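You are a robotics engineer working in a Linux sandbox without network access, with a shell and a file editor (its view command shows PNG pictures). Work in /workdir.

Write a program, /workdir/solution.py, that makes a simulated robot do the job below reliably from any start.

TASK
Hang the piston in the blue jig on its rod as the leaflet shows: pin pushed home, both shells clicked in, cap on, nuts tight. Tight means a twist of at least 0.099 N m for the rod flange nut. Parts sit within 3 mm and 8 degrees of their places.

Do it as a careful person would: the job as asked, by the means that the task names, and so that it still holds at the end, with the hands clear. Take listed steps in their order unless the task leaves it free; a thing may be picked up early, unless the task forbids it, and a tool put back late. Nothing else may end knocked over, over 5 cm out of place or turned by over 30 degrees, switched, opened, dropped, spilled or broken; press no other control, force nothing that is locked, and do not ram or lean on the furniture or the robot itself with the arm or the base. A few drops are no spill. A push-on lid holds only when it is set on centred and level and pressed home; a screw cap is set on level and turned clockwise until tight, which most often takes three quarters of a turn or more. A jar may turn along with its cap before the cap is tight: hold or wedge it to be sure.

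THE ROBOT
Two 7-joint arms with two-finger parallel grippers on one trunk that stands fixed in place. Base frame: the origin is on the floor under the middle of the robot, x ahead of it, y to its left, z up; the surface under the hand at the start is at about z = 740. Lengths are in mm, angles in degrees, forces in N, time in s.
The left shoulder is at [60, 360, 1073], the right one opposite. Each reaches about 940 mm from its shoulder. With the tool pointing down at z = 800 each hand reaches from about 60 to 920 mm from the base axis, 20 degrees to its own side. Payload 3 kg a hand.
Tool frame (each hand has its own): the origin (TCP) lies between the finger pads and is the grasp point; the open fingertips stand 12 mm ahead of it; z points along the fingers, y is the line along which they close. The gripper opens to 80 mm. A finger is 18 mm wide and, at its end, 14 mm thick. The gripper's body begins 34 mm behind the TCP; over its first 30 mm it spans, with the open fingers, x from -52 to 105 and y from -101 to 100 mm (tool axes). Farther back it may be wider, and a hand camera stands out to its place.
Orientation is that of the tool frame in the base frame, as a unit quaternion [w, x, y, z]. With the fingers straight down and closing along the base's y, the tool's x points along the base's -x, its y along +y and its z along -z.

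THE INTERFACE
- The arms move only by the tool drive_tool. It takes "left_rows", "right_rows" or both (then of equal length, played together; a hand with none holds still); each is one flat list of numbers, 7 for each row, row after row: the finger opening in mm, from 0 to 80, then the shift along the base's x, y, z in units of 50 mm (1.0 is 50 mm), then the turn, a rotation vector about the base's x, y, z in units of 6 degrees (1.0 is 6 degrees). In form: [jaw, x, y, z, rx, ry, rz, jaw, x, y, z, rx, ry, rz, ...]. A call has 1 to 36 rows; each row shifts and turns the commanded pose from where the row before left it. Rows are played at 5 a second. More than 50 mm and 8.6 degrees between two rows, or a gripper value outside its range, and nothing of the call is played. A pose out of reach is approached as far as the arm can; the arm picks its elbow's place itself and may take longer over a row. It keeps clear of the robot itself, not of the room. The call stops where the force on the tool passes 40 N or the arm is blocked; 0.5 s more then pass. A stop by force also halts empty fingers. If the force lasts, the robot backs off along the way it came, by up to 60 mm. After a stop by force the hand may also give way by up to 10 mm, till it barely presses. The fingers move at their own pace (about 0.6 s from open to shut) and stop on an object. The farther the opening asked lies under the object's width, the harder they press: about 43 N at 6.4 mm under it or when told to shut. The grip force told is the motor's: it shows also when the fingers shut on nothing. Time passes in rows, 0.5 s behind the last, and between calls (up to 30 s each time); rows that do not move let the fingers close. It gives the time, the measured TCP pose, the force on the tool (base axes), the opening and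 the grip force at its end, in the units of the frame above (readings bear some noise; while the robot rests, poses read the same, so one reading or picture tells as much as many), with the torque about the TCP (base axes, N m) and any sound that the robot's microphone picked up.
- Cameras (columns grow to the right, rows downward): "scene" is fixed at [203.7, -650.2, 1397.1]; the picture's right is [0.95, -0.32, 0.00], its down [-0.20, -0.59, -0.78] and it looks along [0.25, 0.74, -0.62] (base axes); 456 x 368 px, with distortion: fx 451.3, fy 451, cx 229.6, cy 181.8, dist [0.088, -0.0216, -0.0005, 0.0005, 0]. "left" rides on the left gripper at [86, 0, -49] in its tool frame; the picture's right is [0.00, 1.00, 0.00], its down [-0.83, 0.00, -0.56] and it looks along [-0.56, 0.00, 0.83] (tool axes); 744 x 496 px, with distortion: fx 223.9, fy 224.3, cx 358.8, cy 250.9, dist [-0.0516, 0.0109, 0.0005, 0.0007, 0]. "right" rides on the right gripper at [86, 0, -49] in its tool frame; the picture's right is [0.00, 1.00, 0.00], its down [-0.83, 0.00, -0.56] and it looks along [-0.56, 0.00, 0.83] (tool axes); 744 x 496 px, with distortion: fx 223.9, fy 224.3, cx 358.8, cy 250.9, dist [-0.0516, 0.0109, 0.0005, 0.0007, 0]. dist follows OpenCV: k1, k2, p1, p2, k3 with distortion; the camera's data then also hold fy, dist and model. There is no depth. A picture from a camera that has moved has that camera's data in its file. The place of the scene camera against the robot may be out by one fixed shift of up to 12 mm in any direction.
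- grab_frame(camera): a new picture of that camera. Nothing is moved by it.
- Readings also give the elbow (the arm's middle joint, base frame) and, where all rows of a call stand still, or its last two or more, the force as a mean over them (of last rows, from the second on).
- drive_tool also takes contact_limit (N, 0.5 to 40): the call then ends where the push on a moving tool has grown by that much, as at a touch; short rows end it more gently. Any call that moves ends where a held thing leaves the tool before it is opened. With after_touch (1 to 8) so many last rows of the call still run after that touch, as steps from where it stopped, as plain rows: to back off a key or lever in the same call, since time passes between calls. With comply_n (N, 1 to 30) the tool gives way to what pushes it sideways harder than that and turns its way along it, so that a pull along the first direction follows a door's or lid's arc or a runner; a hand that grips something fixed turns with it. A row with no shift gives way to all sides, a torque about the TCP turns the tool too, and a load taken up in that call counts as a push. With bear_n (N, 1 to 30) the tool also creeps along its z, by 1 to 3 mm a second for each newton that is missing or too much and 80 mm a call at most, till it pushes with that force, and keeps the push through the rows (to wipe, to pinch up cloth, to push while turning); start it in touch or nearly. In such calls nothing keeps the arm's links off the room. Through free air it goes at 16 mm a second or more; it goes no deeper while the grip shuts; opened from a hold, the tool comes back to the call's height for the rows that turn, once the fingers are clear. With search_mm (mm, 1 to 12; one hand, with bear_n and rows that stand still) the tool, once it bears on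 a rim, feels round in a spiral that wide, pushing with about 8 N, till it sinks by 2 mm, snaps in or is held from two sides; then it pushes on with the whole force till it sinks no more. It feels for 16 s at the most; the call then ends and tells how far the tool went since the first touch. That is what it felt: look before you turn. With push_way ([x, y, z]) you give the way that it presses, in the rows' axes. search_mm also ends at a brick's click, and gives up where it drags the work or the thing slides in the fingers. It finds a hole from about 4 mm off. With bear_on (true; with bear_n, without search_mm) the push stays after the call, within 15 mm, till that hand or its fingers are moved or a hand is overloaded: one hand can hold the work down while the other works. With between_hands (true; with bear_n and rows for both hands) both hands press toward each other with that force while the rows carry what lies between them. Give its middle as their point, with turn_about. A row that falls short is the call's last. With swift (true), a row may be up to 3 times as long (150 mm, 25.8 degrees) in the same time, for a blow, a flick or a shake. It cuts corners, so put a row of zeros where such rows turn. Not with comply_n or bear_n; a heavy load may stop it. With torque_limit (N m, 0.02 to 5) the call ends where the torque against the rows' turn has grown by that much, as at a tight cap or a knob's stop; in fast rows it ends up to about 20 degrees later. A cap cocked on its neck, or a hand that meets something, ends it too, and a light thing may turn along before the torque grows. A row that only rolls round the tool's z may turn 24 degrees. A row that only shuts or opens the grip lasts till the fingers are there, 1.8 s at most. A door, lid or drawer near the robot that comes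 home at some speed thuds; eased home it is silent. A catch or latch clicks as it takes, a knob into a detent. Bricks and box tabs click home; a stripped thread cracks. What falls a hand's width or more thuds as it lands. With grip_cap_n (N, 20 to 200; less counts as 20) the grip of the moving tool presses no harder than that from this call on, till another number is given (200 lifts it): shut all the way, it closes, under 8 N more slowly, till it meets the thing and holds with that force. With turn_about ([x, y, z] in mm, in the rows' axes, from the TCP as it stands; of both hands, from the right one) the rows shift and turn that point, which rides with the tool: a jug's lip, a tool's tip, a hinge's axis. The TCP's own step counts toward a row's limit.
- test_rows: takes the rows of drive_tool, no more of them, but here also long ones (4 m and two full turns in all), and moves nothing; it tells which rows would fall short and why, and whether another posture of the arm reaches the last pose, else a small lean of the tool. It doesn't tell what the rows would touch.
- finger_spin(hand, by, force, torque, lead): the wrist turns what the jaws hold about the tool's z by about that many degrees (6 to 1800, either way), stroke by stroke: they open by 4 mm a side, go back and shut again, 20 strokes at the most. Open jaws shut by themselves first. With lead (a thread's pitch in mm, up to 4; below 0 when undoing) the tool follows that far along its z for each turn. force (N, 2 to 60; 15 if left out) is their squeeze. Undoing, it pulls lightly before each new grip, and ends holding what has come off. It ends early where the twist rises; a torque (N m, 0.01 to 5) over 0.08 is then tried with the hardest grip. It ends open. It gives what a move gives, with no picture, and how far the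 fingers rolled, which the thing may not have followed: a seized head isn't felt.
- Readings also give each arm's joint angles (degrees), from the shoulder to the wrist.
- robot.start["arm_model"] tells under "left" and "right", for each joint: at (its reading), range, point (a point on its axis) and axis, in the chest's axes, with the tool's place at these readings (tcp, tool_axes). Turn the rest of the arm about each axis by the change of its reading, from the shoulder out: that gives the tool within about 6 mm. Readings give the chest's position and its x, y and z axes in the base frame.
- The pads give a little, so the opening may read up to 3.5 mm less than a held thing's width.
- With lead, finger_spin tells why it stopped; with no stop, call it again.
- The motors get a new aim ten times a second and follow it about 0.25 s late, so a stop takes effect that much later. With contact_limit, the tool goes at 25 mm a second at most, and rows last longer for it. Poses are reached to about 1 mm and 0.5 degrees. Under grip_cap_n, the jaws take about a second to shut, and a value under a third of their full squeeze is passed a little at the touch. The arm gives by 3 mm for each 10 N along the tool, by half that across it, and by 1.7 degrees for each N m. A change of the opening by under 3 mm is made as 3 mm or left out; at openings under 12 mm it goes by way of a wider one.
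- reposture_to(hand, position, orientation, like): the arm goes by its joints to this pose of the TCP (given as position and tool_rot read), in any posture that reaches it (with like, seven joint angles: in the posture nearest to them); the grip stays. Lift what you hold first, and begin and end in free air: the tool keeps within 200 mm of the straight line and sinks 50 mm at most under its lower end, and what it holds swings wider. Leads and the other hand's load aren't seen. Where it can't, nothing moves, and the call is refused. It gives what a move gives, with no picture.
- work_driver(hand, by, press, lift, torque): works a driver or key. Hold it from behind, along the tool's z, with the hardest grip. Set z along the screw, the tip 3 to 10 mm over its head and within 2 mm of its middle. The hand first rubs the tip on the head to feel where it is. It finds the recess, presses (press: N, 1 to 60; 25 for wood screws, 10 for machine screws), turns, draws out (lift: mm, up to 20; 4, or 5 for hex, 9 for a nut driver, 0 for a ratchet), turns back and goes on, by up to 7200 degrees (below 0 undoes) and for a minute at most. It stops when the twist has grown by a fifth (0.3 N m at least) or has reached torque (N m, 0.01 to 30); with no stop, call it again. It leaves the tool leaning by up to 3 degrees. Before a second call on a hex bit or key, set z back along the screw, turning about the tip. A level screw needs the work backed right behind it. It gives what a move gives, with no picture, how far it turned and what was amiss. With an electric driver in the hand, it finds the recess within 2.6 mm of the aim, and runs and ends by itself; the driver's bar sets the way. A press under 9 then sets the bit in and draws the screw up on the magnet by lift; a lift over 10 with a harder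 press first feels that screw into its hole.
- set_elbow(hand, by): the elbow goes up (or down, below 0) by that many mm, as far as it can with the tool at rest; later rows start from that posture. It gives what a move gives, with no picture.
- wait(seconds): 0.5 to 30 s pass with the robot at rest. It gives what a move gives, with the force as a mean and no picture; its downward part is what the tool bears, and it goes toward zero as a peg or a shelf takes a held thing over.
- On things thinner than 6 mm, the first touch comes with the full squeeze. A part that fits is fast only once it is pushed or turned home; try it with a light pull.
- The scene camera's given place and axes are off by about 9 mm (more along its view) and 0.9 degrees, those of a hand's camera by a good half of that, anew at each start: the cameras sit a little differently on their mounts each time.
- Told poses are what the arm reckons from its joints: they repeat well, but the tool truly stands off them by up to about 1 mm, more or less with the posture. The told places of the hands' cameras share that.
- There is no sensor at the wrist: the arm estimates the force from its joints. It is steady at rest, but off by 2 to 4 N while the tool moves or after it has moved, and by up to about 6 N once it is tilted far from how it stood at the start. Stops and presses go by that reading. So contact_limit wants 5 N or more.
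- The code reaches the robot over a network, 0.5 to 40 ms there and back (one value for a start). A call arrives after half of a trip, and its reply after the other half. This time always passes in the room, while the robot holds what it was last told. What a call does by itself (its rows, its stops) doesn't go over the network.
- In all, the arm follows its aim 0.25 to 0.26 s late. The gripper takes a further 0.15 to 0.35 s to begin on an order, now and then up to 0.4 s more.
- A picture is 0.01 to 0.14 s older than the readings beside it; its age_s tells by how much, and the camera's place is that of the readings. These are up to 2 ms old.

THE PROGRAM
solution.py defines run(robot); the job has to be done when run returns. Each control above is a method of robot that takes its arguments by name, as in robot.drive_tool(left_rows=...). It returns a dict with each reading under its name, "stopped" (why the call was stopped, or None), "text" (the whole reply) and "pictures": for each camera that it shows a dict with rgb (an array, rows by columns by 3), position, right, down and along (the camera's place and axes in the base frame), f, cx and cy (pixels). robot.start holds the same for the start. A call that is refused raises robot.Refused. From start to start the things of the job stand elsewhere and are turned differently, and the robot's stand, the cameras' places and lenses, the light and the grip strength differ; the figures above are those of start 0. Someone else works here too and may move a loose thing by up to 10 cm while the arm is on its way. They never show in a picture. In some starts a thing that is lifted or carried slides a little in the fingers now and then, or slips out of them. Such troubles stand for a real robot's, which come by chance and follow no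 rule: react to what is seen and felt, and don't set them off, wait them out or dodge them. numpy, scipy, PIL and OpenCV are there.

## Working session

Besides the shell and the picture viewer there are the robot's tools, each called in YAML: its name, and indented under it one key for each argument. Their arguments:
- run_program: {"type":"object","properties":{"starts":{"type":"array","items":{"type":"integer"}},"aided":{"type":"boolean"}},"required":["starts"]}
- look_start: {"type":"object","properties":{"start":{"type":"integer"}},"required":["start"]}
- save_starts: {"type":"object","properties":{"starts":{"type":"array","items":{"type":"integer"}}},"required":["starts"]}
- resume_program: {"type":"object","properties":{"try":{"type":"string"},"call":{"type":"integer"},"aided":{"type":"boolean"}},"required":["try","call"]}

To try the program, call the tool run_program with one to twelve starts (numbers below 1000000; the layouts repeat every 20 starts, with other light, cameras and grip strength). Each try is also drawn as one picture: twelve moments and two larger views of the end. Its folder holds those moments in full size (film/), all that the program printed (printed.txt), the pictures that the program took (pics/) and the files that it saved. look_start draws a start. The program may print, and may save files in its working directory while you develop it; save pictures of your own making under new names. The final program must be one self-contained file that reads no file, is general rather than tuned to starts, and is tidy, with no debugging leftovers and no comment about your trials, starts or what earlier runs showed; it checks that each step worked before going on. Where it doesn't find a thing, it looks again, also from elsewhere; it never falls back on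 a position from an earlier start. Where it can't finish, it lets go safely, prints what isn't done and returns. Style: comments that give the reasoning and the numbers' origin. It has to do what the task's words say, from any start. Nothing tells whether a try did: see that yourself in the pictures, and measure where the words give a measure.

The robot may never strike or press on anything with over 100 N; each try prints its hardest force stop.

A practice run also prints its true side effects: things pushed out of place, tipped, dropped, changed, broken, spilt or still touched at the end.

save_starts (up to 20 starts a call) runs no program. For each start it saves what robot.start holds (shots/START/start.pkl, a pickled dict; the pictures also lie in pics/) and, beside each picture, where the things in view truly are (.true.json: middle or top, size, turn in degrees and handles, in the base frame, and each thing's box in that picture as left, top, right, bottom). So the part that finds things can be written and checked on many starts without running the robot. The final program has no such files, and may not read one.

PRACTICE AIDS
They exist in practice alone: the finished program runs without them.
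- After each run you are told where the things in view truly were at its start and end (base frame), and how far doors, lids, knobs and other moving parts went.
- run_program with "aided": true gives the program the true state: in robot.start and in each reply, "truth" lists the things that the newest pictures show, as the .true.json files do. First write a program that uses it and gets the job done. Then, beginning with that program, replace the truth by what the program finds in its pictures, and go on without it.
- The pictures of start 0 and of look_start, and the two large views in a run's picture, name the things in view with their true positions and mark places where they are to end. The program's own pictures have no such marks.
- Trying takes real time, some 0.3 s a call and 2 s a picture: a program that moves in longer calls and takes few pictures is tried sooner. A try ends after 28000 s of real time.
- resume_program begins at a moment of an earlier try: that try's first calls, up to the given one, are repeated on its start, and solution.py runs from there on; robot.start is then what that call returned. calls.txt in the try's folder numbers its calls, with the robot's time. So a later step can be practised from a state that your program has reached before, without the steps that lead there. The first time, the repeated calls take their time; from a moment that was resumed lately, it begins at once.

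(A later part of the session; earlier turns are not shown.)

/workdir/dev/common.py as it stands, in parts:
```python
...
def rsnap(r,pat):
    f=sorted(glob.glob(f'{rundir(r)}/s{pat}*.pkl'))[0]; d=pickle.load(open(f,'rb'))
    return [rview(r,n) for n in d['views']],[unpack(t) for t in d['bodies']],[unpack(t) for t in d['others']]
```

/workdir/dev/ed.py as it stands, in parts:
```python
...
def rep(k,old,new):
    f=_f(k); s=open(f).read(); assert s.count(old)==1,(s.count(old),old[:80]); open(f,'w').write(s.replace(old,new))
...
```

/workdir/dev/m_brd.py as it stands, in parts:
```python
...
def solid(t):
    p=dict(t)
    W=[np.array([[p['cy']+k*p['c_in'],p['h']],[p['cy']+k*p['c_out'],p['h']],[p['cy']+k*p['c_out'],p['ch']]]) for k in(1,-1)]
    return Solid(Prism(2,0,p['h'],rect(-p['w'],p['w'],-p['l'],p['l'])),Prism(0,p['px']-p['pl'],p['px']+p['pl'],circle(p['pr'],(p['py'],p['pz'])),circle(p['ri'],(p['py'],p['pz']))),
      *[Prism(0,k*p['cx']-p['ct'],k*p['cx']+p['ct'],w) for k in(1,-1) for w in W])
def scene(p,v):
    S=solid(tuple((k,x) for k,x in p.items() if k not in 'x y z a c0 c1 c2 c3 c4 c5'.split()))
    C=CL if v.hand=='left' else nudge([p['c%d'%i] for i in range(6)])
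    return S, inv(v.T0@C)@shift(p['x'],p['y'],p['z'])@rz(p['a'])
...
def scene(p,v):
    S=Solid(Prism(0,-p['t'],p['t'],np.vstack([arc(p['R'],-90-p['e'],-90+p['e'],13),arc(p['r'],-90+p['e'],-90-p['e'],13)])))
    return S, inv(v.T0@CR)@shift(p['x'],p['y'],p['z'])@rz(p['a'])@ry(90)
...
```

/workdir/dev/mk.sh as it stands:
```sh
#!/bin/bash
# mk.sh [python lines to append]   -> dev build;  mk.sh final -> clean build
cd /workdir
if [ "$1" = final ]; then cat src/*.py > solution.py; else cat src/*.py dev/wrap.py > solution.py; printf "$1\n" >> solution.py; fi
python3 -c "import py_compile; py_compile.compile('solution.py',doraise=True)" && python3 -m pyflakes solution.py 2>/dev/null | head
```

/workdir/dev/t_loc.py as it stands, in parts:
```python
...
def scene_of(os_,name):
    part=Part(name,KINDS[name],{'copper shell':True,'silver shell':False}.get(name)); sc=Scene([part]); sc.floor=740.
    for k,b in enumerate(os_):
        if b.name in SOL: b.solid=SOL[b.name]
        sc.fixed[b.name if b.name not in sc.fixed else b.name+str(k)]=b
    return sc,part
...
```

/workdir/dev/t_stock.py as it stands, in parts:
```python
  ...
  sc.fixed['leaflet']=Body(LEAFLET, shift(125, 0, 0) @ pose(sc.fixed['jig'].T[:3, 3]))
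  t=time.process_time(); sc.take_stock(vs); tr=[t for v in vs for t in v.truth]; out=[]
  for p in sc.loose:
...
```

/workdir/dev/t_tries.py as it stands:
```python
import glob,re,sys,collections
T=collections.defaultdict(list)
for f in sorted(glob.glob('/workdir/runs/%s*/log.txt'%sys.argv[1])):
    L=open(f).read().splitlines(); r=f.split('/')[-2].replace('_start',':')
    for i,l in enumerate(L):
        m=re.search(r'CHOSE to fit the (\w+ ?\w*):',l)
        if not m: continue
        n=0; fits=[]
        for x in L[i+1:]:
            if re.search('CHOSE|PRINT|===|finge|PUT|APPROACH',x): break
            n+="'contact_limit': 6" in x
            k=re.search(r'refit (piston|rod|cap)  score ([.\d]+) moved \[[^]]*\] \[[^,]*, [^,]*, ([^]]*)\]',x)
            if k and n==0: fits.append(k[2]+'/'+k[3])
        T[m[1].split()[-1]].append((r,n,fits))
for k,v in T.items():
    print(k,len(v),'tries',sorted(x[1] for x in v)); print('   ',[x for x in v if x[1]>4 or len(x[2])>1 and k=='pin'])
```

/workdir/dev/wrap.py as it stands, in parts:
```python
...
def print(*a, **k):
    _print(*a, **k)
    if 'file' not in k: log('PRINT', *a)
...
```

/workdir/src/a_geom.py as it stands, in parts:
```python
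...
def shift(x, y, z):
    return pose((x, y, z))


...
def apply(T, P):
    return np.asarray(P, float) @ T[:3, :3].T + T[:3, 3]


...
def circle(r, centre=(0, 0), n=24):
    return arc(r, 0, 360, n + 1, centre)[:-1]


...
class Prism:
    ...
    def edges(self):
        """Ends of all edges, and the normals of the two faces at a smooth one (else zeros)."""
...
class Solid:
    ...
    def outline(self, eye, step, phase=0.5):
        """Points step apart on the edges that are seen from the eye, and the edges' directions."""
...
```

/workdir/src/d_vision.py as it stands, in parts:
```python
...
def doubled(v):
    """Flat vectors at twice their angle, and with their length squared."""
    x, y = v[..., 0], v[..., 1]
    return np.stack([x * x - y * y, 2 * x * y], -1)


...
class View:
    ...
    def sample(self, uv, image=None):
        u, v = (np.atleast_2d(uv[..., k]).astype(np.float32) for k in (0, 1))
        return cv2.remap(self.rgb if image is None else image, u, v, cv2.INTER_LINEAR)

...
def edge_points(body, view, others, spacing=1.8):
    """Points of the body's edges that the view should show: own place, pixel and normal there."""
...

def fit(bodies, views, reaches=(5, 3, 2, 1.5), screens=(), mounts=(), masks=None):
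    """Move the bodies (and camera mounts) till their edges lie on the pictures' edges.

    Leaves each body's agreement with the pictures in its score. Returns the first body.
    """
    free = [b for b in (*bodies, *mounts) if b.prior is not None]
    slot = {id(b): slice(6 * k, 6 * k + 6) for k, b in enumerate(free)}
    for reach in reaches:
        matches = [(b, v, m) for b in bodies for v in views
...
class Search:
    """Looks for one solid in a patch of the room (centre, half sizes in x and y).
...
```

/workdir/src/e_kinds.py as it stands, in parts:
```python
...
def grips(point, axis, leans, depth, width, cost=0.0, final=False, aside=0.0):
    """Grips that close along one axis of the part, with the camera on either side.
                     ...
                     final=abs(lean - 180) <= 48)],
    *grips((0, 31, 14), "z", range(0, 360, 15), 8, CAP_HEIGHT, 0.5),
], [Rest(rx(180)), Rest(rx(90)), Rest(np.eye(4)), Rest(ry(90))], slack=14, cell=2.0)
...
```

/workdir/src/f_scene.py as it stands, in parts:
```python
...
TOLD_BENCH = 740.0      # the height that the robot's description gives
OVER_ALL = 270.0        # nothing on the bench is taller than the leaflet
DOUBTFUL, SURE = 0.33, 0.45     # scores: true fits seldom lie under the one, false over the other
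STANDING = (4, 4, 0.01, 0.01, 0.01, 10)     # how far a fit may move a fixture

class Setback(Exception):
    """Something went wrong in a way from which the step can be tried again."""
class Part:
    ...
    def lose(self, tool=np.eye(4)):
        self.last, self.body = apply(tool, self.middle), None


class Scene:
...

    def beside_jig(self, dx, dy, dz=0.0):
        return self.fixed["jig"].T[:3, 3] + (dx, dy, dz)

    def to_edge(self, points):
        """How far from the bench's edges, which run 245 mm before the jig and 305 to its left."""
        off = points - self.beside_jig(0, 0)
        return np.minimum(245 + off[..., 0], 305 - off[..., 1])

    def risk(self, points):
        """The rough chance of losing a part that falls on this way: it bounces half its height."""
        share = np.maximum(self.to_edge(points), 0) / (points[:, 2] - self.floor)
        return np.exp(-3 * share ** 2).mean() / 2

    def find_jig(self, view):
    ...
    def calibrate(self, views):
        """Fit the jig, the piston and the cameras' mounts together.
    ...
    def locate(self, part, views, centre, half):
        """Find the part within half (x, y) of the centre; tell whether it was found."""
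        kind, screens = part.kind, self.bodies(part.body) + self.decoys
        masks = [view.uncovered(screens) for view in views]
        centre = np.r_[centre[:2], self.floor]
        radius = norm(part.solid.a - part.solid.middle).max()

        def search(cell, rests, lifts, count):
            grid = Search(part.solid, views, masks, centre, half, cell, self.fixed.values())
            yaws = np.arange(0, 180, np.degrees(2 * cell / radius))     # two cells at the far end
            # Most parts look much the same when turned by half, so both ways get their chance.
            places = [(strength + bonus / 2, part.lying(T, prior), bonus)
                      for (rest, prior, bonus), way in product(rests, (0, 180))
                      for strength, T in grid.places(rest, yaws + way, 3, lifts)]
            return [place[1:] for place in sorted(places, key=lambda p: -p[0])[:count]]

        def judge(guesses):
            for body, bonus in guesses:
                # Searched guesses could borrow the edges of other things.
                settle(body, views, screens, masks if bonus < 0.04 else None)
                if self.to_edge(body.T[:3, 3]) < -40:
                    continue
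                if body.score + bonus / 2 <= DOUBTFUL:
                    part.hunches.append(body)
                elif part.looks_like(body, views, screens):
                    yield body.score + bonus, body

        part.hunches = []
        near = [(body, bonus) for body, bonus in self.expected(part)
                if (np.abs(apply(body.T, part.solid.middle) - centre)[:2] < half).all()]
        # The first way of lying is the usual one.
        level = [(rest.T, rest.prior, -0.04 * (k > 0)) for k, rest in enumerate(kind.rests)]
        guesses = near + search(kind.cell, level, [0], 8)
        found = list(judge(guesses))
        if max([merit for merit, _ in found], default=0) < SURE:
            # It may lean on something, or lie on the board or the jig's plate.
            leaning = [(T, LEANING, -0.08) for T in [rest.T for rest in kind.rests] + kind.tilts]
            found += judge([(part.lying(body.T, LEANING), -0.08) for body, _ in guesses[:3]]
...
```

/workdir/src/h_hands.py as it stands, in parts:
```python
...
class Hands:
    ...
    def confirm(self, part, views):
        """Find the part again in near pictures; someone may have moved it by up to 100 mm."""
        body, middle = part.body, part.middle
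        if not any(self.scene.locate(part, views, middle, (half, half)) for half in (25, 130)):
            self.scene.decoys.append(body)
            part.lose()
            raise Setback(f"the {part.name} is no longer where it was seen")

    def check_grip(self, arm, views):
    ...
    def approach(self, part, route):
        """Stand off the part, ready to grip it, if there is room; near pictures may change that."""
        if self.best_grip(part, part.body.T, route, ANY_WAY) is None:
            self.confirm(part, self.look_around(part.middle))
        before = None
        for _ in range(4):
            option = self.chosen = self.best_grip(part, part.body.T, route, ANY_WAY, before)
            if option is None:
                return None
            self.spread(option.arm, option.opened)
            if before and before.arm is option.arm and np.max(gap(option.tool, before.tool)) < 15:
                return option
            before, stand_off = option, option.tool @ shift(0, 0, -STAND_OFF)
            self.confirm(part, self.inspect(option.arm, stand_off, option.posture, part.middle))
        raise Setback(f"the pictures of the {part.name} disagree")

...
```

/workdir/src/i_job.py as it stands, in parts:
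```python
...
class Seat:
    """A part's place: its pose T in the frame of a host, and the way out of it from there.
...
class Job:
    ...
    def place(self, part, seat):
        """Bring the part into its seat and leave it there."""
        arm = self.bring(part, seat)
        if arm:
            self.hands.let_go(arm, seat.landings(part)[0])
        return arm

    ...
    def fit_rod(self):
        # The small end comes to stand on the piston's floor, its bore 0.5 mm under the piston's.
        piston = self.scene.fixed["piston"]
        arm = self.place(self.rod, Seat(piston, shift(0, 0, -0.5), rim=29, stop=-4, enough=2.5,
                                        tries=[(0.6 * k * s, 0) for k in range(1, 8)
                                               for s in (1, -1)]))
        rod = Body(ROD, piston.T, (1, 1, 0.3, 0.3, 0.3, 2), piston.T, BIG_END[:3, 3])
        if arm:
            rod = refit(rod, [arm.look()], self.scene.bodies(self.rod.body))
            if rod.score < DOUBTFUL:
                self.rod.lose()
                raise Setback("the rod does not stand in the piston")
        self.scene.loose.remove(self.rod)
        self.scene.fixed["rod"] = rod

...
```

```bash
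cd /workdir && cp -r src dev/src_bak6 && cat dev/ed.py && python3 - <<'EOF'
exec(open('/workdir/dev/ed.py').read())
rep('d','''def fit(bodies, views,''','''def weakest_side(body, views, screens):
    """The agreement of the edges that run in the worst direction: 0.15 to 0.6 if it is there.

    A long straight line, such as the bench's edge, can bear out one side of any outline.
    """
    total, count = 0.0, 1
    for view in views:
        _, uv, normal = edge_points(body, view, screens)
        if len(uv):
            along = (view.sample(uv, view.edges)[0] * doubled(normal)).sum(1)
            weights = ((1 + doubled(normal) @ circle(1, n=24).T) / 2) ** 2
            total += len(uv) * (along @ weights / (weights.sum(0) + 3)).min()
            count += len(uv)
    return total / count


def fit(bodies, views,''')
rep('f','''    def to_edge(self, points):
        """How far from the bench's edges, which run 245 mm before the jig and 305 to its left."""
        off = points - self.beside_jig(0, 0)
        return np.minimum(245 + off[..., 0], 305 - off[..., 1])
''','''    def to_edge(self, points):
        """How far from the bench's front and left edge."""
        return ((points - self.beside_jig(*BENCH_CORNER))[..., :2] * (1, -1)).min(-1)

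    def on_bench(self, centre, half):
        """The middle and half sizes of a patch, cut off 12 mm short of the bench's edges."""
        x, y, _ = self.beside_jig(*BENCH_CORNER) + (12, -12, 0)
        ends = np.clip(centre[:2] + np.outer((-1, 1), half), (x, -np.inf), (np.inf, y))
        return np.r_[ends.mean(0), self.floor], (ends[1] - ends[0]) / 2
''')
rep('f','''OVER_ALL = 270.0        # nothing on the bench is taller than the leaflet
''','''OVER_ALL = 270.0        # nothing on the bench is taller than the leaflet
BENCH_CORNER = -245, 305        # its front left corner, from the jig
''')
rep('f','''        centre = np.r_[centre[:2], self.floor]
        radius =''','''        patch = self.on_bench(centre, half)
        radius =''')
rep('f','''Search(part.solid, views, masks, centre, half, cell, self.fixed.values())''','''Search(part.solid, views, masks, *patch, cell, self.fixed.values())''')
rep('f','''                if self.to_edge(body.T[:3, 3]) < -40:
                    continue
''','''                if bonus < 0.1 and weakest_side(body, views, screens) < 0.15 * body.score:
                    continue
''')
rep('f','''(np.abs(apply(body.T, part.solid.middle) - centre)[:2] < half).all()]''','''(np.abs(apply(body.T, part.solid.middle) - centre)[:2] < half).all()]''')
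rep('h','''        body, middle = part.body, part.middle
        if not any(self.scene.locate(part, views, middle, (half, half)) for half in (25, 130)):
            self.scene.decoys.append(body)
            part.lose()
            raise Setback(f"the {part.name} is no longer where it was seen")
''','''        if not any(self.scene.locate(part, views, part.middle, (half, half)) for half in (25, 130)):
            self.scene.disbelieve(part)
            raise Setback(f"the {part.name} is no longer where it was seen")
''')
rep('h','''        raise Setback(f"the pictures of the {part.name} disagree")''','''        self.scene.disbelieve(part)
        raise Setback(f"the pictures of the {part.name} disagree")''')
rep('f','''    def beside_jig(self''','''    def disbelieve(self, part):
        self.decoys.append(part.body)
        part.lose()

    def beside_jig(self''')
rep('e','''*grips((0, 31, 14), "z"''','''*grips((0, 33.5, 14), "z"''')
rep('i','''        arm = self.place(self.rod, Seat(piston, shift(0, 0, -0.5), rim=29, stop=-4, enough=2.5,
                                        tries=[(0.6 * k * s, 0) for k in range(1, 8)
                                               for s in (1, -1)]))
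''','''        # Between the bosses it has only 0.4 mm of play either way, so the tries lie close.
        tries = [(side * x, 0) for x in np.arange(0.35, 4, 0.35) for side in (1, -1)]
        arm = self.place(self.rod, Seat(piston, shift(0, 0, -0.5), rim=29, stop=-4, enough=2.5,
                                        tries=tries))
''')
EOF
grep -n "def circle" -A4 src/a_geom.py; python3 dev/t_tries.py "03[3-8]" 2>&1 | tail -12 | cut -c1-220
```

```text
import glob
def _f(k): return '/workdir/'+k if '/' in k else glob.glob('/workdir/src/%s_*.py'%k)[0]
def rep(k,old,new):
    f=_f(k); s=open(f).read(); assert s.count(old)==1,(s.count(old),old[:80]); open(f,'w').write(s.replace(old,new))
def between_(k,a,b,new):
    "replace from a (inclusive) up to b (exclusive)"
    f=_f(k); s=open(f).read(); assert s.count(a)==1,(s.count(a),a); i=s.index(a); j=s.index(b,i) if b else len(s); open(f,'w').write(s[:i]+new+s[j:])
111:def circle(r, centre=(0, 0), n=24):
112-    return arc(r, 0, 360, n + 1, centre)[:-1]
113-
114-
115-def rect(u0, u1, v0, v1):
rod 35 tries [0, 0, 0, 0, 1, 1, 1, 1, 1, 1, 1, 1, 1, 1, 1, 1, 1, 1, 1, 1, 1, 2, 3, 3, 3, 3, 4, 5, 5, 5, 5, 6, 10, 15, 15]
    [('033:34', 10, ['0.64/0.0']), ('033:35', 15, ['0.64/-0.2']), ('033:35', 5, ['0.56/0.5']), ('037:50', 5, ['0.68/-0.0', '0.69/-0.3']), ('037:57', 5, ['0.60/-0.0', '0.64/0.1']), ('038:57', 5, ['0.64/-0.0', '0.62/-0.3']
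pin 32 tries [1, 1, 1, 1, 1, 1, 1, 1, 1, 1, 1, 1, 1, 1, 1, 1, 1, 1, 1, 1, 1, 1, 1, 1, 1, 1, 2, 2, 15, 42, 42, 42]
    [('033:34', 1, ['0.34/-0.2', '0.34/-0.2']), ('033:48', 15, ['0.46/-0.6']), ('036:42', 1, ['0.43/-0.3', '0.43/-0.3']), ('036:43', 42, ['0.35/-0.4', '0.41/-5.3']), ('036:43', 42, ['0.34/0.4', '0.34/0.4']), ('036:43', 4
shell 58 tries [0, 0, 0, 1, 1, 1, 1, 1, 1, 1, 1, 1, 1, 1, 1, 1, 1, 1, 1, 1, 1, 1, 1, 1, 1, 1, 1, 1, 1, 1, 1, 1, 1, 1, 1, 1, 1, 1, 1, 1, 1, 1, 1, 1, 1, 1, 1, 1, 1, 1, 1, 1, 1, 1, 1, 1, 1, 1]
    []
cap 27 tries [0, 1, 1, 1, 1, 1, 1, 1, 1, 1, 1, 1, 1, 1, 1, 1, 1, 1, 1, 1, 1, 1, 1, 1, 1, 1, 15]
    [('037:51', 15, ['0.58/-0.3'])]
nut 52 tries [0, 0, 1, 1, 1, 1, 1, 1, 1, 1, 1, 1, 1, 1, 1, 1, 1, 1, 1, 1, 1, 1, 1, 1, 1, 1, 1, 1, 1, 1, 1, 1, 1, 1, 1, 1, 1, 1, 1, 1, 1, 1, 1, 1, 1, 1, 1, 1, 2, 2, 2, 4]
    []
```

```bash
cd /workdir && cat > dev/t_edge.py <<'EOF'
__name__='x'; exec(open('/workdir/dev/t_loc.py').read())
for tag,c,h in (('073',(451,-59,750),150),('075',(349,-207,750),25),('075',(349,-207,750),130),('083',(349,-150,750),130),('101',(349,-90,750),130)):
    vs,bs,os_=rsnap('038_start49',tag+'_loc'); sc,part=scene_of(os_,'first nut')
    ok=sc.locate(part,vs,np.array(c,float),(h,h)); print(tag,ok,part.middle if ok else '',[(b.T[:2,3].round(),round(b.score,2)) for b in sorted(part.hunches,key=lambda b:-b.score)[:2]])
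EOF
python3 dev/t_edge.py; (timeout 560 python3 dev/t_stock.py "03[78]" 0 > /tmp/s0.txt 2>&1 & timeout 560 python3 dev/t_stock.py "03[78]" 1 > /tmp/s1.txt 2>&1; wait); cat /tmp/s0.txt /tmp/s1.txt
```

```text
073 False  [(array([550., -56.]), 0.15), (array([551., -56.]), 0.08)]
075 False  [(array([ 375., -227.]), 0.08), (array([ 375., -227.]), 0.08)]
075 False  [(array([ 436., -128.]), 0.21), (array([ 443., -129.]), 0.2)]
083 False  [(array([ 443., -127.]), 0.21), (array([ 442., -127.]), 0.21)]
101 False  [(array([ 434., -121.]), 0.23), (array([ 441., -122.]), 0.19)]
03749 le 0.62 tr 0.65 bo 0.53 | rod 0.60 cap 0.57 pin 0.43 cop 0.64 sil 0.52 fir 0.39 sec 0.36 134s
03751 le 0.52 tr 0.49 bo 0.45 | rod 0.52 cap 0.45 pin 0.38 cop 0.62 sil 0.44 fir 0.44 sec NONE 139s
03753 le 0.60 tr 0.53 bo 0.39 | rod 0.54 cap 0.45 pin 0.32 cop 0.56 sil 0.42 fir 0.34 sec NONE 122s
03750 le 0.56 tr 0.57 bo 0.46 | rod 0.56 cap 0.50 pin 0.40 cop 0.58 sil 0.41 fir 0.37 sec NONE 160s
03752 le 0.58 tr 0.59 bo 0.55 | rod 0.55 cap 0.51 pin 0.39 cop NONE sil 0.52 fir 0.41 sec 0.40 126s
03756 le 0.62 tr 0.54 bo 0.48 | rod 0.45 cap 0.51 pin 0.40 cop 0.58 sil 0.40 fir NONE sec NONE 108s
03758 le 0.61 tr 0.54 bo 0.52 | rod 0.59 cap 0.60 pin 0.40 cop 0.64 sil 0.58 fir 0.42 sec 0.39 75s
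```

```bash
cd /workdir && diff -rq src dev/src_bak6; pgrep -af "t_stock|python3" | head; for r in 037_start51 037_start53 037_start50 037_start52 037_start56; do echo $r $(grep "half (260, 360)" runs/$r/log.txt | head -7 | sed -E 's/.*locate ([a-z]{3}).*(score [0-9.]+|NONE).*/\1 \2/' | tr '\n' ' '); done
```

```text
Files src/d_vision.py and dev/src_bak6/d_vision.py differ
Files src/e_kinds.py and dev/src_bak6/e_kinds.py differ
Files src/f_scene.py and dev/src_bak6/f_scene.py differ
Files src/h_hands.py and dev/src_bak6/h_hands.py differ
Files src/i_job.py and dev/src_bak6/i_job.py differ
037_start51 rod score 0.63 cap score 0.62 pin score 0.42 cop score 0.69 sil score 0.51 fir score 0.52 sec score 0.35
037_start53 rod score 0.65 cap score 0.67 pin score 0.43 cop score 0.67 sil score 0.59 fir score 0.47 sec score 0.42
037_start50 rod score 0.60 cap score 0.66 pin score 0.44 cop score 0.73 sil score 0.50 fir score 0.49 sec score 0.46
037_start52 rod score 0.66
037_start56 rod score 0.64
```

```bash
cd /workdir && python3 - <<'EOF'
exec(open('/workdir/dev/ed.py').read())
rep('dev/t_stock.py',"  t=time.process_time();","  M={}\n  for v in vs: v.mount=M.setdefault(v.side,v.mount)\n  sc.calibrate(vs)\n  t=time.process_time();")
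EOF
(OMP_NUM_THREADS=1 timeout 570 python3 dev/t_stock.py "037_start5" 0 > /tmp/s0.txt 2>&1 & OMP_NUM_THREADS=1 timeout 570 python3 dev/t_stock.py "037_start5" 1 > /tmp/s1.txt 2>&1; wait); cat /tmp/s0.txt /tmp/s1.txt
```

```text
03750 le 0.59 tr 0.68 bo 0.56 | rod 0.60 cap 0.66 pin 0.44 cop 0.73 sil 0.50 fir 0.49 sec 0.46 66s
03752 le 0.62 tr 0.64 bo 0.62 | rod 0.66 cap 0.68 pin 0.45 cop 0.37 ERR6 sil 0.53 fir 0.49 sec 0.47 90s
03756 le 0.56 tr 0.59 bo 0.55 | rod 0.64 cap 0.60 pin 0.44 cop 0.68 sil 0.56 fir 0.47 sec 0.41 72s
03758 le 0.67 tr 0.63 bo 0.58 | rod 0.64 cap 0.68 pin 0.44 cop 0.73 sil 0.61 fir 0.50 sec 0.44 72s
03751 le 0.71 tr 0.62 bo 0.55 | rod 0.63 cap 0.62 pin 0.42 cop 0.69 sil 0.51 fir 0.52 sec 0.37 73s
03753 le 0.71 tr 0.65 bo 0.55 | rod 0.65 cap 0.67 pin 0.43 cop 0.66 sil 0.58 fir 0.47 sec 0.42 81s
03755 le 0.58 tr 0.64 bo 0.64 | rod 0.60 cap 0.65 pin 0.51 cop 0.73 sil 0.59 fir 0.52 sec 0.43 71s
03757 le 0.64 tr 0.64 bo 0.59 | rod 0.64 cap 0.61 pin 0.48 cop 0.68 sil 0.57 fir 0.45 sec 0.45 80s
03759 le 0.58 tr 0.62 bo 0.55 | rod 0.61 cap 0.62 pin 0.46 cop 0.68 sil 0.54 fir 0.46 sec 0.45 73s
```

```bash
cd /workdir && grep "locate copper" runs/038_start52/log.txt | head -3 | cut -c1-170; cat dev/m2.sh; W=150 timeout 560 dev/m2.sh "[0,3,6,9]" "[12,14,17,19]" 2>&1 | tail -12 | cut -c1-200; dev/mk.sh "TRIES=8"; python3 -c "import ast;ast.parse(open('/workdir/solution.py').read());print('ok')"
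```

```text
 locate copper shell half (260, 360): [487.7, -373.8, 753.8] up [0.82, 0.01, -0.58] score 0.66 LEAN TRUE-est [0.3, 0.8, 0.2] tilt 124 yaw -148.0 (cpu 33s)
  locate copper shell half (25, 25): [487.2, -374.2, 753.7] up [0.82, -0.01, -0.57] score 0.76 LEAN TRUE-est [-0.2, 0.2, 0.3] tilt 124 yaw -149.0 
  locate copper shell half (25, 25): [430.2, -390.5, 749.0] up [-1.0, 0.0, -0.0] score 0.72  TRUE-est [-0.2, 0.5, 0.0] tilt 90 yaw 78.0 
#!/bin/bash
# m2.sh LISTA LISTB [seed] [slip]
cd /workdir; export OMP_NUM_THREADS=1
python3 dev/mock.py "$1" ${3:-1} ${4:-0} > /tmp/m0.txt 2>&1 &
python3 dev/mock.py "$2" ${3:-1} ${4:-0} > /tmp/m1.txt 2>&1; wait
cat /tmp/m0.txt /tmp/m1.txt | sed 's/Setback: //g; s/there is //g; s/| 1x Not done.*/FAILED/' | cut -c1-${W:-200}
6 calls 350 19s rl* pr cr cr sr sr sl cl cl fl sl worst 1.2 | 
9 calls 384 24s rr* rl pr cr cr cr sl* sl cr cr fr sr worst 1.3 | 
12 calls 375 19s rr pr cr cr cr sr sr sr cr cr fr sr worst 1.4 | 
      HOPFAIL right [594, -100, 966] t50 y180 [ -13.   12.   39.  130. -108.   26.  -59.] -> [587, -207, 815] t30 y-154 [ 44.  29. -21. 126. 115.   9.
14 calls 417 36s (early) (early) DRAG rr pl cl cl cl cl sl* sr sr cr cr fr sr worst 1.7 | 
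      SHORT left [400, 2, 791] t31 y8 [ 57.  30.   1. 147.  34. -28.  27.]
      SHORT left [400, 2, 791] t31 y8 [ 57.  30.   1. 147.  34. -28.  26.]
      SHORT left [400, 2, 791] t31 y8 [ 56.  30.   2. 147.  35. -28.  25.]
      WHY second nut [  0. -73.   6.] yaw [ -0.  -0. -95.] 48
      WHY dragged second nut [ 23. -55.   0.] right [545, -83, 767] t35 y-100 1.9
17 calls 391 38s (early) (early) cr rr pr pr cr* cr sr sl cl cl fl sl* sl worst 1.0 | 
19 calls 371 20s rr pr pr cr cr sr sl cl cl fl sl sl worst 1.3 | 
ok
```

run_program:
  starts: [49,54,57,62,64,65,66,67]
  aided: true

```text
start 49: the program ran to its end; ended at 964 s after 457 calls; force stops 0; side effects: none; picture: runs/039_start49/film.png
truly, at the start (base frame, mm): short connecting rod middle [598.0, 123.0, 751.0], turned 166.0 degrees; short wrist pin middle [617.0, -122.0, 757.0], turned -93.0 degrees; rod cap middle [501.0, -24.0, 754.0], turned 2.0 degrees; copper bearing shell middle [697.0, -161.0, 749.0], turned 159.0 degrees; silver bearing shell middle [446.0, -138.0, 749.0], turned 51.0 degrees; rod flange nut middle [455.0, -1.0, 746.0], turned -5.0 degrees; rod flange nut middle [381.0, -27.0, 746.0], turned -49.0 degrees; shell board middle [615.0, -162.0, 751.0], turned 177.0 degrees; new piston middle [600.0, 0.0, 779.0], turned -180.0 degrees; scrap tray middle [630.0, -430.0, 755.0], turned -90.0 degrees
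truly, at the end (base frame, mm): short connecting rod middle [600.0, 0.0, 851.0], turned 0.0 degrees; short wrist pin middle [599.0, 0.0, 783.0], turned 90.0 degrees; rod cap middle [599.0, 0.0, 909.0], turned -180.0 degrees; copper bearing shell middle [600.0, 0.0, 884.0], turned -180.0 degrees; rod flange nut middle [600.0, -30.0, 929.0], turned -36.0 degrees; rod flange nut middle [599.0, 30.0, 929.0], turned 23.0 degrees; pump cover middle [450.0, -695.0, 755.0], turned -90.0 degrees; hex key middle [450.0, -835.0, 788.0], turned -90.0 degrees; wear plate middle [450.0, -545.0, 743.0], turned -90.0 degrees; key block middle [450.0, -835.0, 760.0], turned -90.0 degrees; cover screw middle [562.0, -760.0, 766.0], turned -90.0 degrees; cover screw middle [562.0, -830.0, 766.0], turned -90.0 degrees; new gear middle [615.0, -767.0, 783.0], turned -90.0 degrees; gear block middle [590.0, -795.0, 755.0], turned -90.0 degrees; new gear middle [615.0, -823.0, 783.0], turned -90.0 degrees
Done: pin home, both shells clicked in, cap on, both nuts tight.
calls 457 views 73 time 964 cpu 197

start 54: the program ran to its end; ended at 1151 s after 567 calls; force stops 0; side effects: none; picture: runs/039_start54/film.png
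truly, at the start (base frame, mm): short connecting rod middle [501.0, 200.0, 751.0], turned -154.0 degrees; short wrist pin middle [433.0, -150.0, 757.0], turned -81.0 degrees; rod cap middle [585.0, 95.0, 754.0], turned 100.0 degrees; copper bearing shell middle [352.0, -26.0, 749.0], turned 176.0 degrees; silver bearing shell middle [595.0, -18.0, 749.0], turned -6.0 degrees; rod flange nut middle [568.0, -124.0, 746.0], turned -69.0 degrees; rod flange nut middle [500.0, -73.0, 746.0], turned -171.0 degrees; scrap tray middle [530.0, -430.0, 755.0], turned -90.0 degrees; shell board middle [440.0, -189.0, 751.0], turned -171.0 degrees; leaflet middle [763.0, 74.0, 873.0], turned -92.0 degrees; new piston middle [500.0, 0.0, 779.0], turned -180.0 degrees; leaflet middle [799.0, -620.0, 873.0], turned -90.0 degrees
truly, at the end (base frame, mm): short connecting rod middle [500.0, 0.0, 851.0], turned 0.0 degrees; short wrist pin middle [499.0, 0.0, 783.0], turned -90.0 degrees; rod cap middle [500.0, -1.0, 909.0], turned 0.0 degrees; copper bearing shell middle [500.0, 0.0, 884.0], turned 1.0 degrees; silver bearing shell middle [500.0, -1.0, 906.0], turned -180.0 degrees; rod flange nut middle [500.0, 30.0, 929.0], turned -156.0 degrees; rod flange nut middle [500.0, -30.0, 929.0], turned 142.0 degrees; pump cover middle [350.0, -695.0, 755.0], turned -90.0 degrees; hex key middle [350.0, -835.0, 788.0], turned -90.0 degrees; wear plate middle [350.0, -545.0, 743.0], turned -90.0 degrees; cover screw middle [462.0, -760.0, 766.0], turned -90.0 degrees; key block middle [350.0, -835.0, 760.0], turned -90.0 degrees; new gear middle [515.0, -767.0, 783.0], turned -90.0 degrees; cover screw middle [462.0, -830.0, 766.0], turned -90.0 degrees; gear block middle [490.0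, -795.0, 755.0], turned -90.0 degrees; new gear middle [515.0, -823.0, 783.0], turned -90.0 degrees
Done: pin home, both shells clicked in, cap on, both nuts tight.
calls 567 views 84 time 1151 cpu 202

start 57: the program ran to its end; ended at 1075 s after 522 calls; force stops 0; side effects: none; picture: runs/039_start57/film.png
truly, at the start (base frame, mm): short connecting rod middle [538.0, 194.0, 751.0], turned -176.0 degrees; short wrist pin middle [745.0, -99.0, 757.0], turned -122.0 degrees; rod cap middle [744.0, 191.0, 754.0], turned 156.0 degrees; copper bearing shell middle [769.0, 3.0, 749.0], turned -23.0 degrees; silver bearing shell middle [592.0, -75.0, 749.0], turned -18.0 degrees; rod flange nut middle [470.0, 39.0, 746.0], turned 28.0 degrees; rod flange nut middle [616.0, 125.0, 746.0], turned 76.0 degrees; shell board middle [724.0, -133.0, 751.0], turned 148.0 degrees; new piston middle [650.0, 50.0, 779.0], turned -180.0 degrees; scrap tray middle [680.0, -380.0, 755.0], turned -90.0 degrees
truly, at the end (base frame, mm): short connecting rod middle [650.0, 50.0, 851.0], turned 0.0 degrees; short wrist pin middle [649.0, 50.0, 783.0], turned -92.0 degrees; rod cap middle [649.0, 50.0, 909.0], turned 0.0 degrees; copper bearing shell middle [650.0, 50.0, 884.0], turned 0.0 degrees; rod flange nut middle [649.0, 20.0, 929.0], turned 143.0 degrees; rod flange nut middle [650.0, 80.0, 929.0], turned 23.0 degrees; hex key middle [500.0, -785.0, 788.0], turned -90.0 degrees; pump cover middle [500.0, -645.0, 755.0], turned -90.0 degrees; key block middle [500.0, -785.0, 760.0], turned -90.0 degrees; wear plate middle [500.0, -495.0, 743.0], turned -90.0 degrees; cover screw middle [612.0, -710.0, 766.0], turned -90.0 degrees; gear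 block middle [640.0, -745.0, 755.0], turned -90.0 degrees; new gear middle [665.0, -717.0, 783.0], turned -90.0 degrees; new gear middle [665.0, -773.0, 783.0], turned -90.0 degrees
Setback: the fingers missed the cap
Done: pin home, both shells clicked in, cap on, both nuts tight.
calls 522 views 82 time 1075 cpu 218

start 62: the program ran to its end; ended at 1126 s after 547 calls; force stops 0; side effects: none; picture: runs/039_start62/film.png
truly, at the start (base frame, mm): short connecting rod middle [380.0, 157.0, 751.0], turned -94.0 degrees; short wrist pin middle [414.0, -87.0, 757.0], turned -83.0 degrees; rod cap middle [523.0, 169.0, 754.0], turned -108.0 degrees; copper bearing shell middle [302.0, 68.0, 749.0], turned -92.0 degrees; silver bearing shell middle [559.0, -94.0, 749.0], turned -49.0 degrees; rod flange nut middle [319.0, -184.0, 746.0], turned 50.0 degrees; rod flange nut middle [336.0, -144.0, 746.0], turned -173.0 degrees; scrap tray middle [480.0, -380.0, 755.0], turned -90.0 degrees; new piston middle [450.0, 50.0, 779.0], turned -180.0 degrees; leaflet middle [704.0, 46.0, 873.0], turned -89.0 degrees; leaflet middle [749.0, -570.0, 873.0], turned -90.0 degrees; shell board middle [419.0, -127.0, 751.0], turned -173.0 degrees; shop rag middle [1050.0, -140.0, 945.0], its own corners [[1150.0, -239.0, 945.0], [1150.0, -41.0, 945.0], [950.0, -42.0, 945.0], [952.0, -238.0, 945.0]], 100% lying open; measuring jug middle [1020.0, -480.0, 1016.0], turned 90.0 degrees
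truly, at the end (base frame, mm): short connecting rod middle [450.0, 51.0, 851.0], turned 0.0 degrees; rod cap middle [450.0, 51.0, 909.0], turned 1.0 degrees; copper bearing shell middle [450.0, 51.0, 884.0], turned 0.0 degrees; rod flange nut middle [449.0, 81.0, 929.0], turned 141.0 degrees; rod flange nut middle [450.0, 21.0, 929.0], turned -158.0 degrees; hex key middle [300.0, -785.0, 788.0], turned -90.0 degrees; pump cover middle [300.0, -645.0, 755.0], turned -90.0 degrees; cover screw middle [412.0, -710.0, 766.0], turned -90.0 degrees; key block middle [300.0, -785.0, 760.0], turned -90.0 degrees; new gear middle [465.0, -717.0, 783.0], turned -90.0 degrees; cover screw middle [412.0, -780.0, 766.0], turned -90.0 degrees; gear block middle [440.0, -745.0, 755.0], turned -90.0 degrees; new gear middle [465.0, -773.0, 783.0], turned -90.0 degrees; wear plate middle [300.0, -495.0, 743.0], turned -90.0 degrees; rusty gear middle [551.0, -710.0, 757.0], turned -90.0 degrees; rusty gear middle [551.0, -780.0, 757.0], turned -90.0 degrees
Done: pin home, both shells clicked in, cap on, both nuts tight.
calls 547 views 77 time 1126 cpu 210

start 64: the program ran to its end; ended at 946 s after 436 calls; force stops 1, the hardest at 40 N; side effects: none; picture: runs/039_start64/film.png
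truly, at the start (base frame, mm): short connecting rod middle [735.0, 182.0, 751.0], turned 177.0 degrees; short wrist pin middle [797.0, -171.0, 757.0], turned -80.0 degrees; rod cap middle [599.0, 55.0, 754.0], turned 35.0 degrees; copper bearing shell middle [794.0, -93.0, 749.0], turned -74.0 degrees; silver bearing shell middle [613.0, -184.0, 749.0], turned 157.0 degrees; rod flange nut middle [719.0, -115.0, 746.0], turned -93.0 degrees; rod flange nut middle [606.0, -129.0, 746.0], turned 69.0 degrees; shell board middle [804.0, -211.0, 751.0], turned -170.0 degrees
truly, at the end (base frame, mm): short connecting rod middle [750.0, 0.0, 851.0], turned 1.0 degrees; short wrist pin middle [750.0, 0.0, 783.0], turned -89.0 degrees; rod cap middle [750.0, 0.0, 909.0], turned -180.0 degrees; copper bearing shell middle [750.0, 0.0, 884.0], turned 0.0 degrees; silver bearing shell middle [750.0, 0.0, 906.0], turned -180.0 degrees; rod flange nut middle [750.0, -30.0, 929.0], turned -98.0 degrees; rod flange nut middle [749.0, 30.0, 929.0], turned 81.0 degrees; pump cover middle [600.0, -695.0, 755.0], turned -90.0 degrees; hex key middle [600.0, -835.0, 788.0], turned -90.0 degrees; wear plate middle [600.0, -545.0, 743.0], turned -90.0 degrees; key block middle [600.0, -835.0, 760.0], turned -90.0 degrees
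Done: pin home, both shells clicked in, cap on, both nuts tight.
calls 436 views 69 time 946 cpu 178

start 65: the program ran to its end; ended at 1319 s after 690 calls; force stops 0; side effects: none; picture: runs/039_start65/film.png
truly, at the start (base frame, mm): short connecting rod middle [481.0, 183.0, 751.0], turned -163.0 degrees; short wrist pin middle [513.0, -53.0, 757.0], turned -93.0 degrees; rod cap middle [630.0, 241.0, 754.0], turned -7.0 degrees; copper bearing shell middle [579.0, -267.0, 749.0], turned 9.0 degrees; silver bearing shell middle [355.0, -63.0, 749.0], turned 59.0 degrees; rod flange nut middle [666.0, -12.0, 746.0], turned 4.0 degrees; rod flange nut middle [614.0, 71.0, 746.0], turned 126.0 degrees; new piston middle [550.0, 50.0, 779.0], turned -180.0 degrees; shell board middle [510.0, -93.0, 751.0], turned 177.0 degrees; scrap tray middle [580.0, -380.0, 755.0], turned -90.0 degrees; leaflet middle [847.0, 18.0, 873.0], turned -86.0 degrees
truly, at the end (base frame, mm): short connecting rod middle [550.0, 50.0, 851.0], turned 0.0 degrees; short wrist pin middle [550.0, 50.0, 783.0], turned -92.0 degrees; rod cap middle [550.0, 50.0, 909.0], turned -180.0 degrees; copper bearing shell middle [550.0, 50.0, 884.0], turned -180.0 degrees; rod flange nut middle [550.0, 20.0, 929.0], turned 24.0 degrees; rod flange nut middle [550.0, 80.0, 929.0], turned 22.0 degrees; hex key middle [400.0, -785.0, 788.0], turned -90.0 degrees; pump cover middle [400.0, -645.0, 755.0], turned -90.0 degrees; key block middle [400.0, -785.0, 760.0], turned -90.0 degrees; cover screw middle [512.0, -710.0, 766.0], turned -90.0 degrees; wear plate middle [400.0, -495.0, 743.0], turned -90.0 degrees; cover screw middle [512.0, -780.0, 766.0],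 turned -90.0 degrees; new gear middle [565.0, -717.0, 783.0], turned -90.0 degrees; gear block middle [540.0, -745.0, 755.0], turned -90.0 degrees; new gear middle [565.0, -773.0, 783.0], turned -90.0 degrees; rusty gear middle [651.0, -710.0, 757.0], turned -90.0 degrees
Setback: the rod slipped out of the fingers
Setback: the pin slipped out of the fingers
Setback: the copper shell slipped out of the fingers
Setback: the silver shell slipped out of the fingers
Setback: the silver shell slipped out of the fingers
Done: pin home, both shells clicked in, cap on, both nuts tight.
calls 690 views 111 time 1319 cpu 271

start 66: the program ran to its end; ended at 1175 s after 627 calls; force stops 0; side effects: op cover was pushed out of place; picture: runs/039_start66/film.png
truly, at the start (base frame, mm): short connecting rod middle [567.0, 246.0, 751.0], turned -160.0 degrees; short wrist pin middle [618.0, -73.0, 757.0], turned -71.0 degrees; rod cap middle [474.0, 336.0, 754.0], turned 99.0 degrees; copper bearing shell middle [433.0, -2.0, 749.0], turned 155.0 degrees; silver bearing shell middle [597.0, -155.0, 755.0], turned -143.0 degrees; rod flange nut middle [514.0, 70.0, 746.0], turned 9.0 degrees; rod flange nut middle [392.0, -137.0, 746.0], turned 13.0 degrees; shell board middle [631.0, -111.0, 751.0], turned -161.0 degrees; new piston middle [600.0, 100.0, 779.0], turned -180.0 degrees; scrap tray middle [630.0, -330.0, 755.0], turned -90.0 degrees; leaflet middle [848.0, 166.0, 873.0], turned -80.0 degrees
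truly, at the end (base frame, mm): short connecting rod middle [601.0, 100.0, 851.0], turned -1.0 degrees; short wrist pin middle [601.0, 100.0, 783.0], turned 90.0 degrees; rod cap middle [474.0, 336.0, 754.0], turned 99.0 degrees; silver bearing shell middle [598.0, -158.0, 755.0], turned -145.0 degrees; rod flange nut middle [514.0, 70.0, 746.0], turned 9.0 degrees; rod flange nut middle [392.0, -137.0, 746.0], turned 13.0 degrees; hex key middle [450.0, -735.0, 788.0], turned -90.0 degrees; key block middle [450.0, -735.0, 760.0], turned -90.0 degrees; cover screw middle [562.0, -660.0, 766.0], turned -90.0 degrees; cover screw middle [562.0, -730.0, 766.0], turned -90.0 degrees; wear plate middle [452.0, -456.0, 743.0], turned -89.0 degrees; gear block middle [590.0, -695.0, 755.0], turned -90.0 degrees; new gear middle [615.0, -667.0, 783.0], turned -90.0 degrees; new gear middle [615.0, -723.0, 783.0], turned -90.0 degrees
Setback: the silver shell is no longer where it was seen
Setback: there is no room to take the silver shell
Setback: the silver shell is no longer where it was seen
Setback: the silver shell is no longer where it was seen
Setback: the silver shell is no longer where it was seen
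Setback: the fingers missed the silver shell
Setback: the pictures of the silver shell disagree
Setback: the fingers met something on their way to the silver shell
Not done: click the silver shell into the cap; put the cap on; tighten the first nut; turn the piston square again; tighten the second nut; turn the piston square again
calls 627 views 128 time 1175 cpu 557

start 67: the program ran to its end; ended at 1044 s after 515 calls; force stops 1, the hardest at 40 N; side effects: none; picture: runs/039_start67/film.png
truly, at the start (base frame, mm): short connecting rod middle [428.0, 124.0, 751.0], turned -173.0 degrees; short wrist pin middle [581.0, -165.0, 757.0], turned -80.0 degrees; rod cap middle [604.0, 34.0, 754.0], turned -76.0 degrees; copper bearing shell middle [517.0, -89.0, 749.0], turned 87.0 degrees; silver bearing shell middle [431.0, -161.0, 749.0], turned -68.0 degrees; rod flange nut middle [301.0, -154.0, 746.0], turned 7.0 degrees; rod flange nut middle [445.0, -118.0, 746.0], turned 153.0 degrees; leaflet middle [784.0, -10.0, 873.0], turned -85.0 degrees; shell board middle [588.0, -205.0, 751.0], turned -170.0 degrees; scrap tray middle [530.0, -430.0, 755.0], turned -90.0 degrees; new piston middle [500.0, 0.0, 779.0], turned -180.0 degrees
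truly, at the end (base frame, mm): short connecting rod middle [500.0, 0.0, 851.0], turned 1.0 degrees; short wrist pin middle [500.0, 0.0, 783.0], turned -90.0 degrees; rod cap middle [500.0, 0.0, 909.0], turned -180.0 degrees; copper bearing shell middle [500.0, 0.0, 884.0], turned 1.0 degrees; rod flange nut middle [499.0, 30.0, 929.0], turned 22.0 degrees; rod flange nut middle [500.0, -30.0, 929.0], turned -97.0 degrees; pump cover middle [350.0, -695.0, 755.0], turned -90.0 degrees; hex key middle [350.0, -835.0, 788.0], turned -90.0 degrees; wear plate middle [350.0, -545.0, 743.0], turned -90.0 degrees; cover screw middle [462.0, -760.0, 766.0], turned -90.0 degrees; key block middle [350.0, -835.0, 760.0], turned -90.0 degrees; new gear middle [515.0, -767.0, 783.0], turned -90.0 degrees; cover screw middle [462.0, -830.0, 766.0], turned -90.0 degrees; gear block middle [490.0, -795.0, 755.0], turned -90.0 degrees; new gear middle [515.0, -823.0, 783.0], turned -90.0 degrees; rusty gear middle [601.0, -760.0, 757.0], turned -90.0 degrees
Done: pin home, both shells clicked in, cap on, both nuts tight.
calls 515 views 82 time 1044 cpu 192
```

```bash
cd /workdir; grep -n "locate silver\|PRINT\|PICK sil\|DRAG\|SURVEY\|fixtures\|===" runs/039_start66/log.txt | cut -c1-190 | head -60
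```

```text
1:=== look_over
14: SURVEY
43: fixtures [('leaflet', '[748.2, 148.8, 740.0]', 0.66), ('tray', '[629.9, -327.7, 740.0]', 0.63), ('board', '[631.4, -111.1, 740.0]', 0.58)] (cpu 14s)
48: locate silver shell half (260, 360): [580.1, -262.0, 751.0] up [-0.0, 0.19, 0.98] score 0.36  TRUE-est [16.9, 107.0, 4.0] tilt 101 yaw -143.0 (cpu 39s)
51:=== make_room
52:=== fit_rod
96:=== fit_pin
157:=== fit_copper
257:=== fit_silver
269:  locate silver shell half (25, 25): NONE TRUE-est [17.9, 104.0, 4.0] tilt 100 yaw -145.0 (cpu 5s)
270:  locate silver shell half (130, 130): [600.2, -158.2, 759.2] up [0.64, -0.14, -0.76] score 0.39 LEAN TRUE-est [-2.2, 0.2, -4.2] tilt 100 yaw -145.0 (cpu 9s)
277:  locate silver shell half (25, 25): NONE TRUE-est [-2.2, 0.2, -4.2] tilt 100 yaw -145.0 (cpu 5s)
278:  locate silver shell half (130, 130): NONE TRUE-est [-2.2, 0.2, -4.2] tilt 100 yaw -145.0 (cpu 7s)
279:PRINT Setback: the silver shell is no longer where it was seen
280:=== fit_silver
291: locate silver shell half (150, 150): [586.0, -78.2, 758.8] up [0.0, 0.0, -1.0] score 0.43  TRUE-est [12.0, -79.8, -3.8] tilt 100 yaw -145.0 (cpu 9s)
299:  locate silver shell half (25, 25): NONE TRUE-est [12.0, -79.8, -3.8] tilt 100 yaw -145.0 (cpu 5s)
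300:  locate silver shell half (130, 130): [563.6, 45.6, 774.7] up [-0.3, -0.36, -0.89] score 0.44 LEAN TRUE-est [34.4, -203.6, -19.7] tilt 100 yaw -145.0 (cpu 11s)
301: DRAG silver shell
312:  locate silver shell half (25, 25): NONE TRUE-est [34.4, -203.6, -19.7] tilt 100 yaw -145.0 (cpu 4s)
313:  locate silver shell half (130, 130): [600.2, -55.6, 759.0] up [-0.0, 0.19, 0.98] score 0.36  TRUE-est [-2.2, -102.4, -4.0] tilt 100 yaw -145.0 (cpu 8s)
323:  locate silver shell half (25, 25): NONE TRUE-est [-2.2, -102.4, -4.0] tilt 100 yaw -145.0 (cpu 5s)
324:  locate silver shell half (130, 130): [552.9, 31.3, 755.8] up [-0.68, 0.38, 0.62] score 0.40 LEAN TRUE-est [45.1, -189.3, -0.8] tilt 100 yaw -145.0 (cpu 11s)
334:  locate silver shell half (25, 25): [555.2, 50.8, 759.6] up [-0.06, -0.14, 0.99] score 0.50 LEAN TRUE-est [42.8, -208.8, -4.6] tilt 100 yaw -145.0 (cpu 7s)
335: DRAG silver shell
336:PRINT Setback: there is no room to take the silver shell
337:=== fit_silver
359:  locate silver shell half (25, 25): NONE TRUE-est [42.8, -208.8, -4.6] tilt 100 yaw -145.0 (cpu 6s)
360:  locate silver shell half (130, 130): [579.7, -56.3, 757.0] up [-1.0, -0.0, -0.0] score 0.34  TRUE-est [18.3, -101.7, -2.0] tilt 100 yaw -145.0 (cpu 11s)
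374:  locate silver shell half (25, 25): NONE TRUE-est [18.3, -101.7, -2.0] tilt 100 yaw -145.0 (cpu 7s)
375:  locate silver shell half (130, 130): NONE TRUE-est [18.3, -101.7, -2.0] tilt 100 yaw -145.0 (cpu 9s)
376:PRINT Setback: the silver shell is no longer where it was seen
377:=== fit_silver
389: locate silver shell half (150, 150): NONE TRUE-est [18.3, -101.7, 5.0] tilt 100 yaw -145.0 (cpu 8s)
390: SURVEY
427: fixtures [('leaflet', '[748.0, 148.5, 740.0]', 0.66), ('tray', '[630.0, -327.7, 740.0]', 0.63), ('board', '[632.4, -113.1, 740.0]', 0.58)] (cpu 8s)
428: locate silver shell half (260, 360): [578.5, -262.0, 751.0] up [0.0, 0.19, 0.98] score 0.36  TRUE-est [19.5, 104.0, 4.0] tilt 100 yaw -145.0 (cpu 25s)
437:  locate silver shell half (25, 25): NONE TRUE-est [19.5, 104.0, 4.0] tilt 100 yaw -145.0 (cpu 6s)
438:  locate silver shell half (130, 130): [623.0, -189.1, 759.1] up [0.0, 0.21, 0.98] score 0.37  TRUE-est [-25.0, 31.1, -4.1] tilt 100 yaw -145.0 (cpu 9s)
457:  locate silver shell half (25, 25): NONE TRUE-est [-25.0, 31.1, -4.1] tilt 100 yaw -145.0 (cpu 5s)
458:  locate silver shell half (130, 130): NONE TRUE-est [-25.0, 31.1, -4.1] tilt 100 yaw -145.0 (cpu 9s)
459:PRINT Setback: the silver shell is no longer where it was seen
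460:=== fit_silver
483: locate silver shell half (150, 150): NONE TRUE-est [-25.0, 31.1, 5.0] tilt 100 yaw -145.0 (cpu 11s)
484: SURVEY
522: fixtures [('leaflet', '[748.0, 148.6, 740.0]', 0.65), ('tray', '[629.9, -327.8, 740.0]', 0.64), ('board', '[632.3, -113.1, 740.0]', 0.57)] (cpu 12s)
523: locate silver shell half (260, 360): [579.1, -261.3, 751.0] up [-0.0, 0.2, 0.98] score 0.37  TRUE-est [18.9, 103.3, 4.0] tilt 100 yaw -145.0 (cpu 31s)
532:  locate silver shell half (25, 25): NONE TRUE-est [18.9, 103.3, 4.0] tilt 100 yaw -145.0 (cpu 6s)
533:  locate silver shell half (130, 130): NONE TRUE-est [18.9, 103.3, 4.0] tilt 100 yaw -145.0 (cpu 8s)
534:PRINT Setback: the silver shell is no longer where it was seen
535:=== fit_silver
545: locate silver shell half (150, 150): [451.6, -396.6, 764.0] up [0.68, 0.59, -0.44] score 0.50 LEAN TRUE-est [146.4, 238.6, -9.0] tilt 100 yaw -145.0 (cpu 14s)
555:  locate silver shell half (25, 25): [443.6, -398.4, 749.0] up [-1.0, 0.0, 0.0] score 0.55  TRUE-est [154.4, 240.4, 6.0] tilt 100 yaw -145.0 
568:  locate silver shell half (25, 25): [444.9, -402.1, 749.0] up [-1.0, 0.0, 0.0] score 0.42  TRUE-est [153.1, 244.1, 6.0] tilt 100 yaw -145.0 
569: PICK silver shell right grip 11 open 58 cost 34.7 [447.0, -411.4, 761.0] tilt 35 yaw 103
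574:PRINT Setback: the fingers missed the silver shell
576:=== fit_silver
590:  locate silver shell half (25, 25): [440.4, -406.3, 754.4] up [-0.67, -0.21, 0.71] score 0.47 LEAN TRUE-est [157.6, 248.3, 0.6] tilt 100 yaw -145.0 (cpu 7s)
603:  locate silver shell half (25, 25): [445.4, -410.5, 749.0] up [-1.0, -0.0, 0.0] score 0.35  TRUE-est [152.6, 252.5, 6.0] tilt 100 yaw -145.0 (cpu 7s)
614:  locate silver shell half (25, 25): [445.8, -413.0, 751.9] up [0.97, -0.02, -0.24] score 0.46 LEAN TRUE-est [152.2, 255.0, 3.1] tilt 100 yaw -145.0 (cpu 7s)
```

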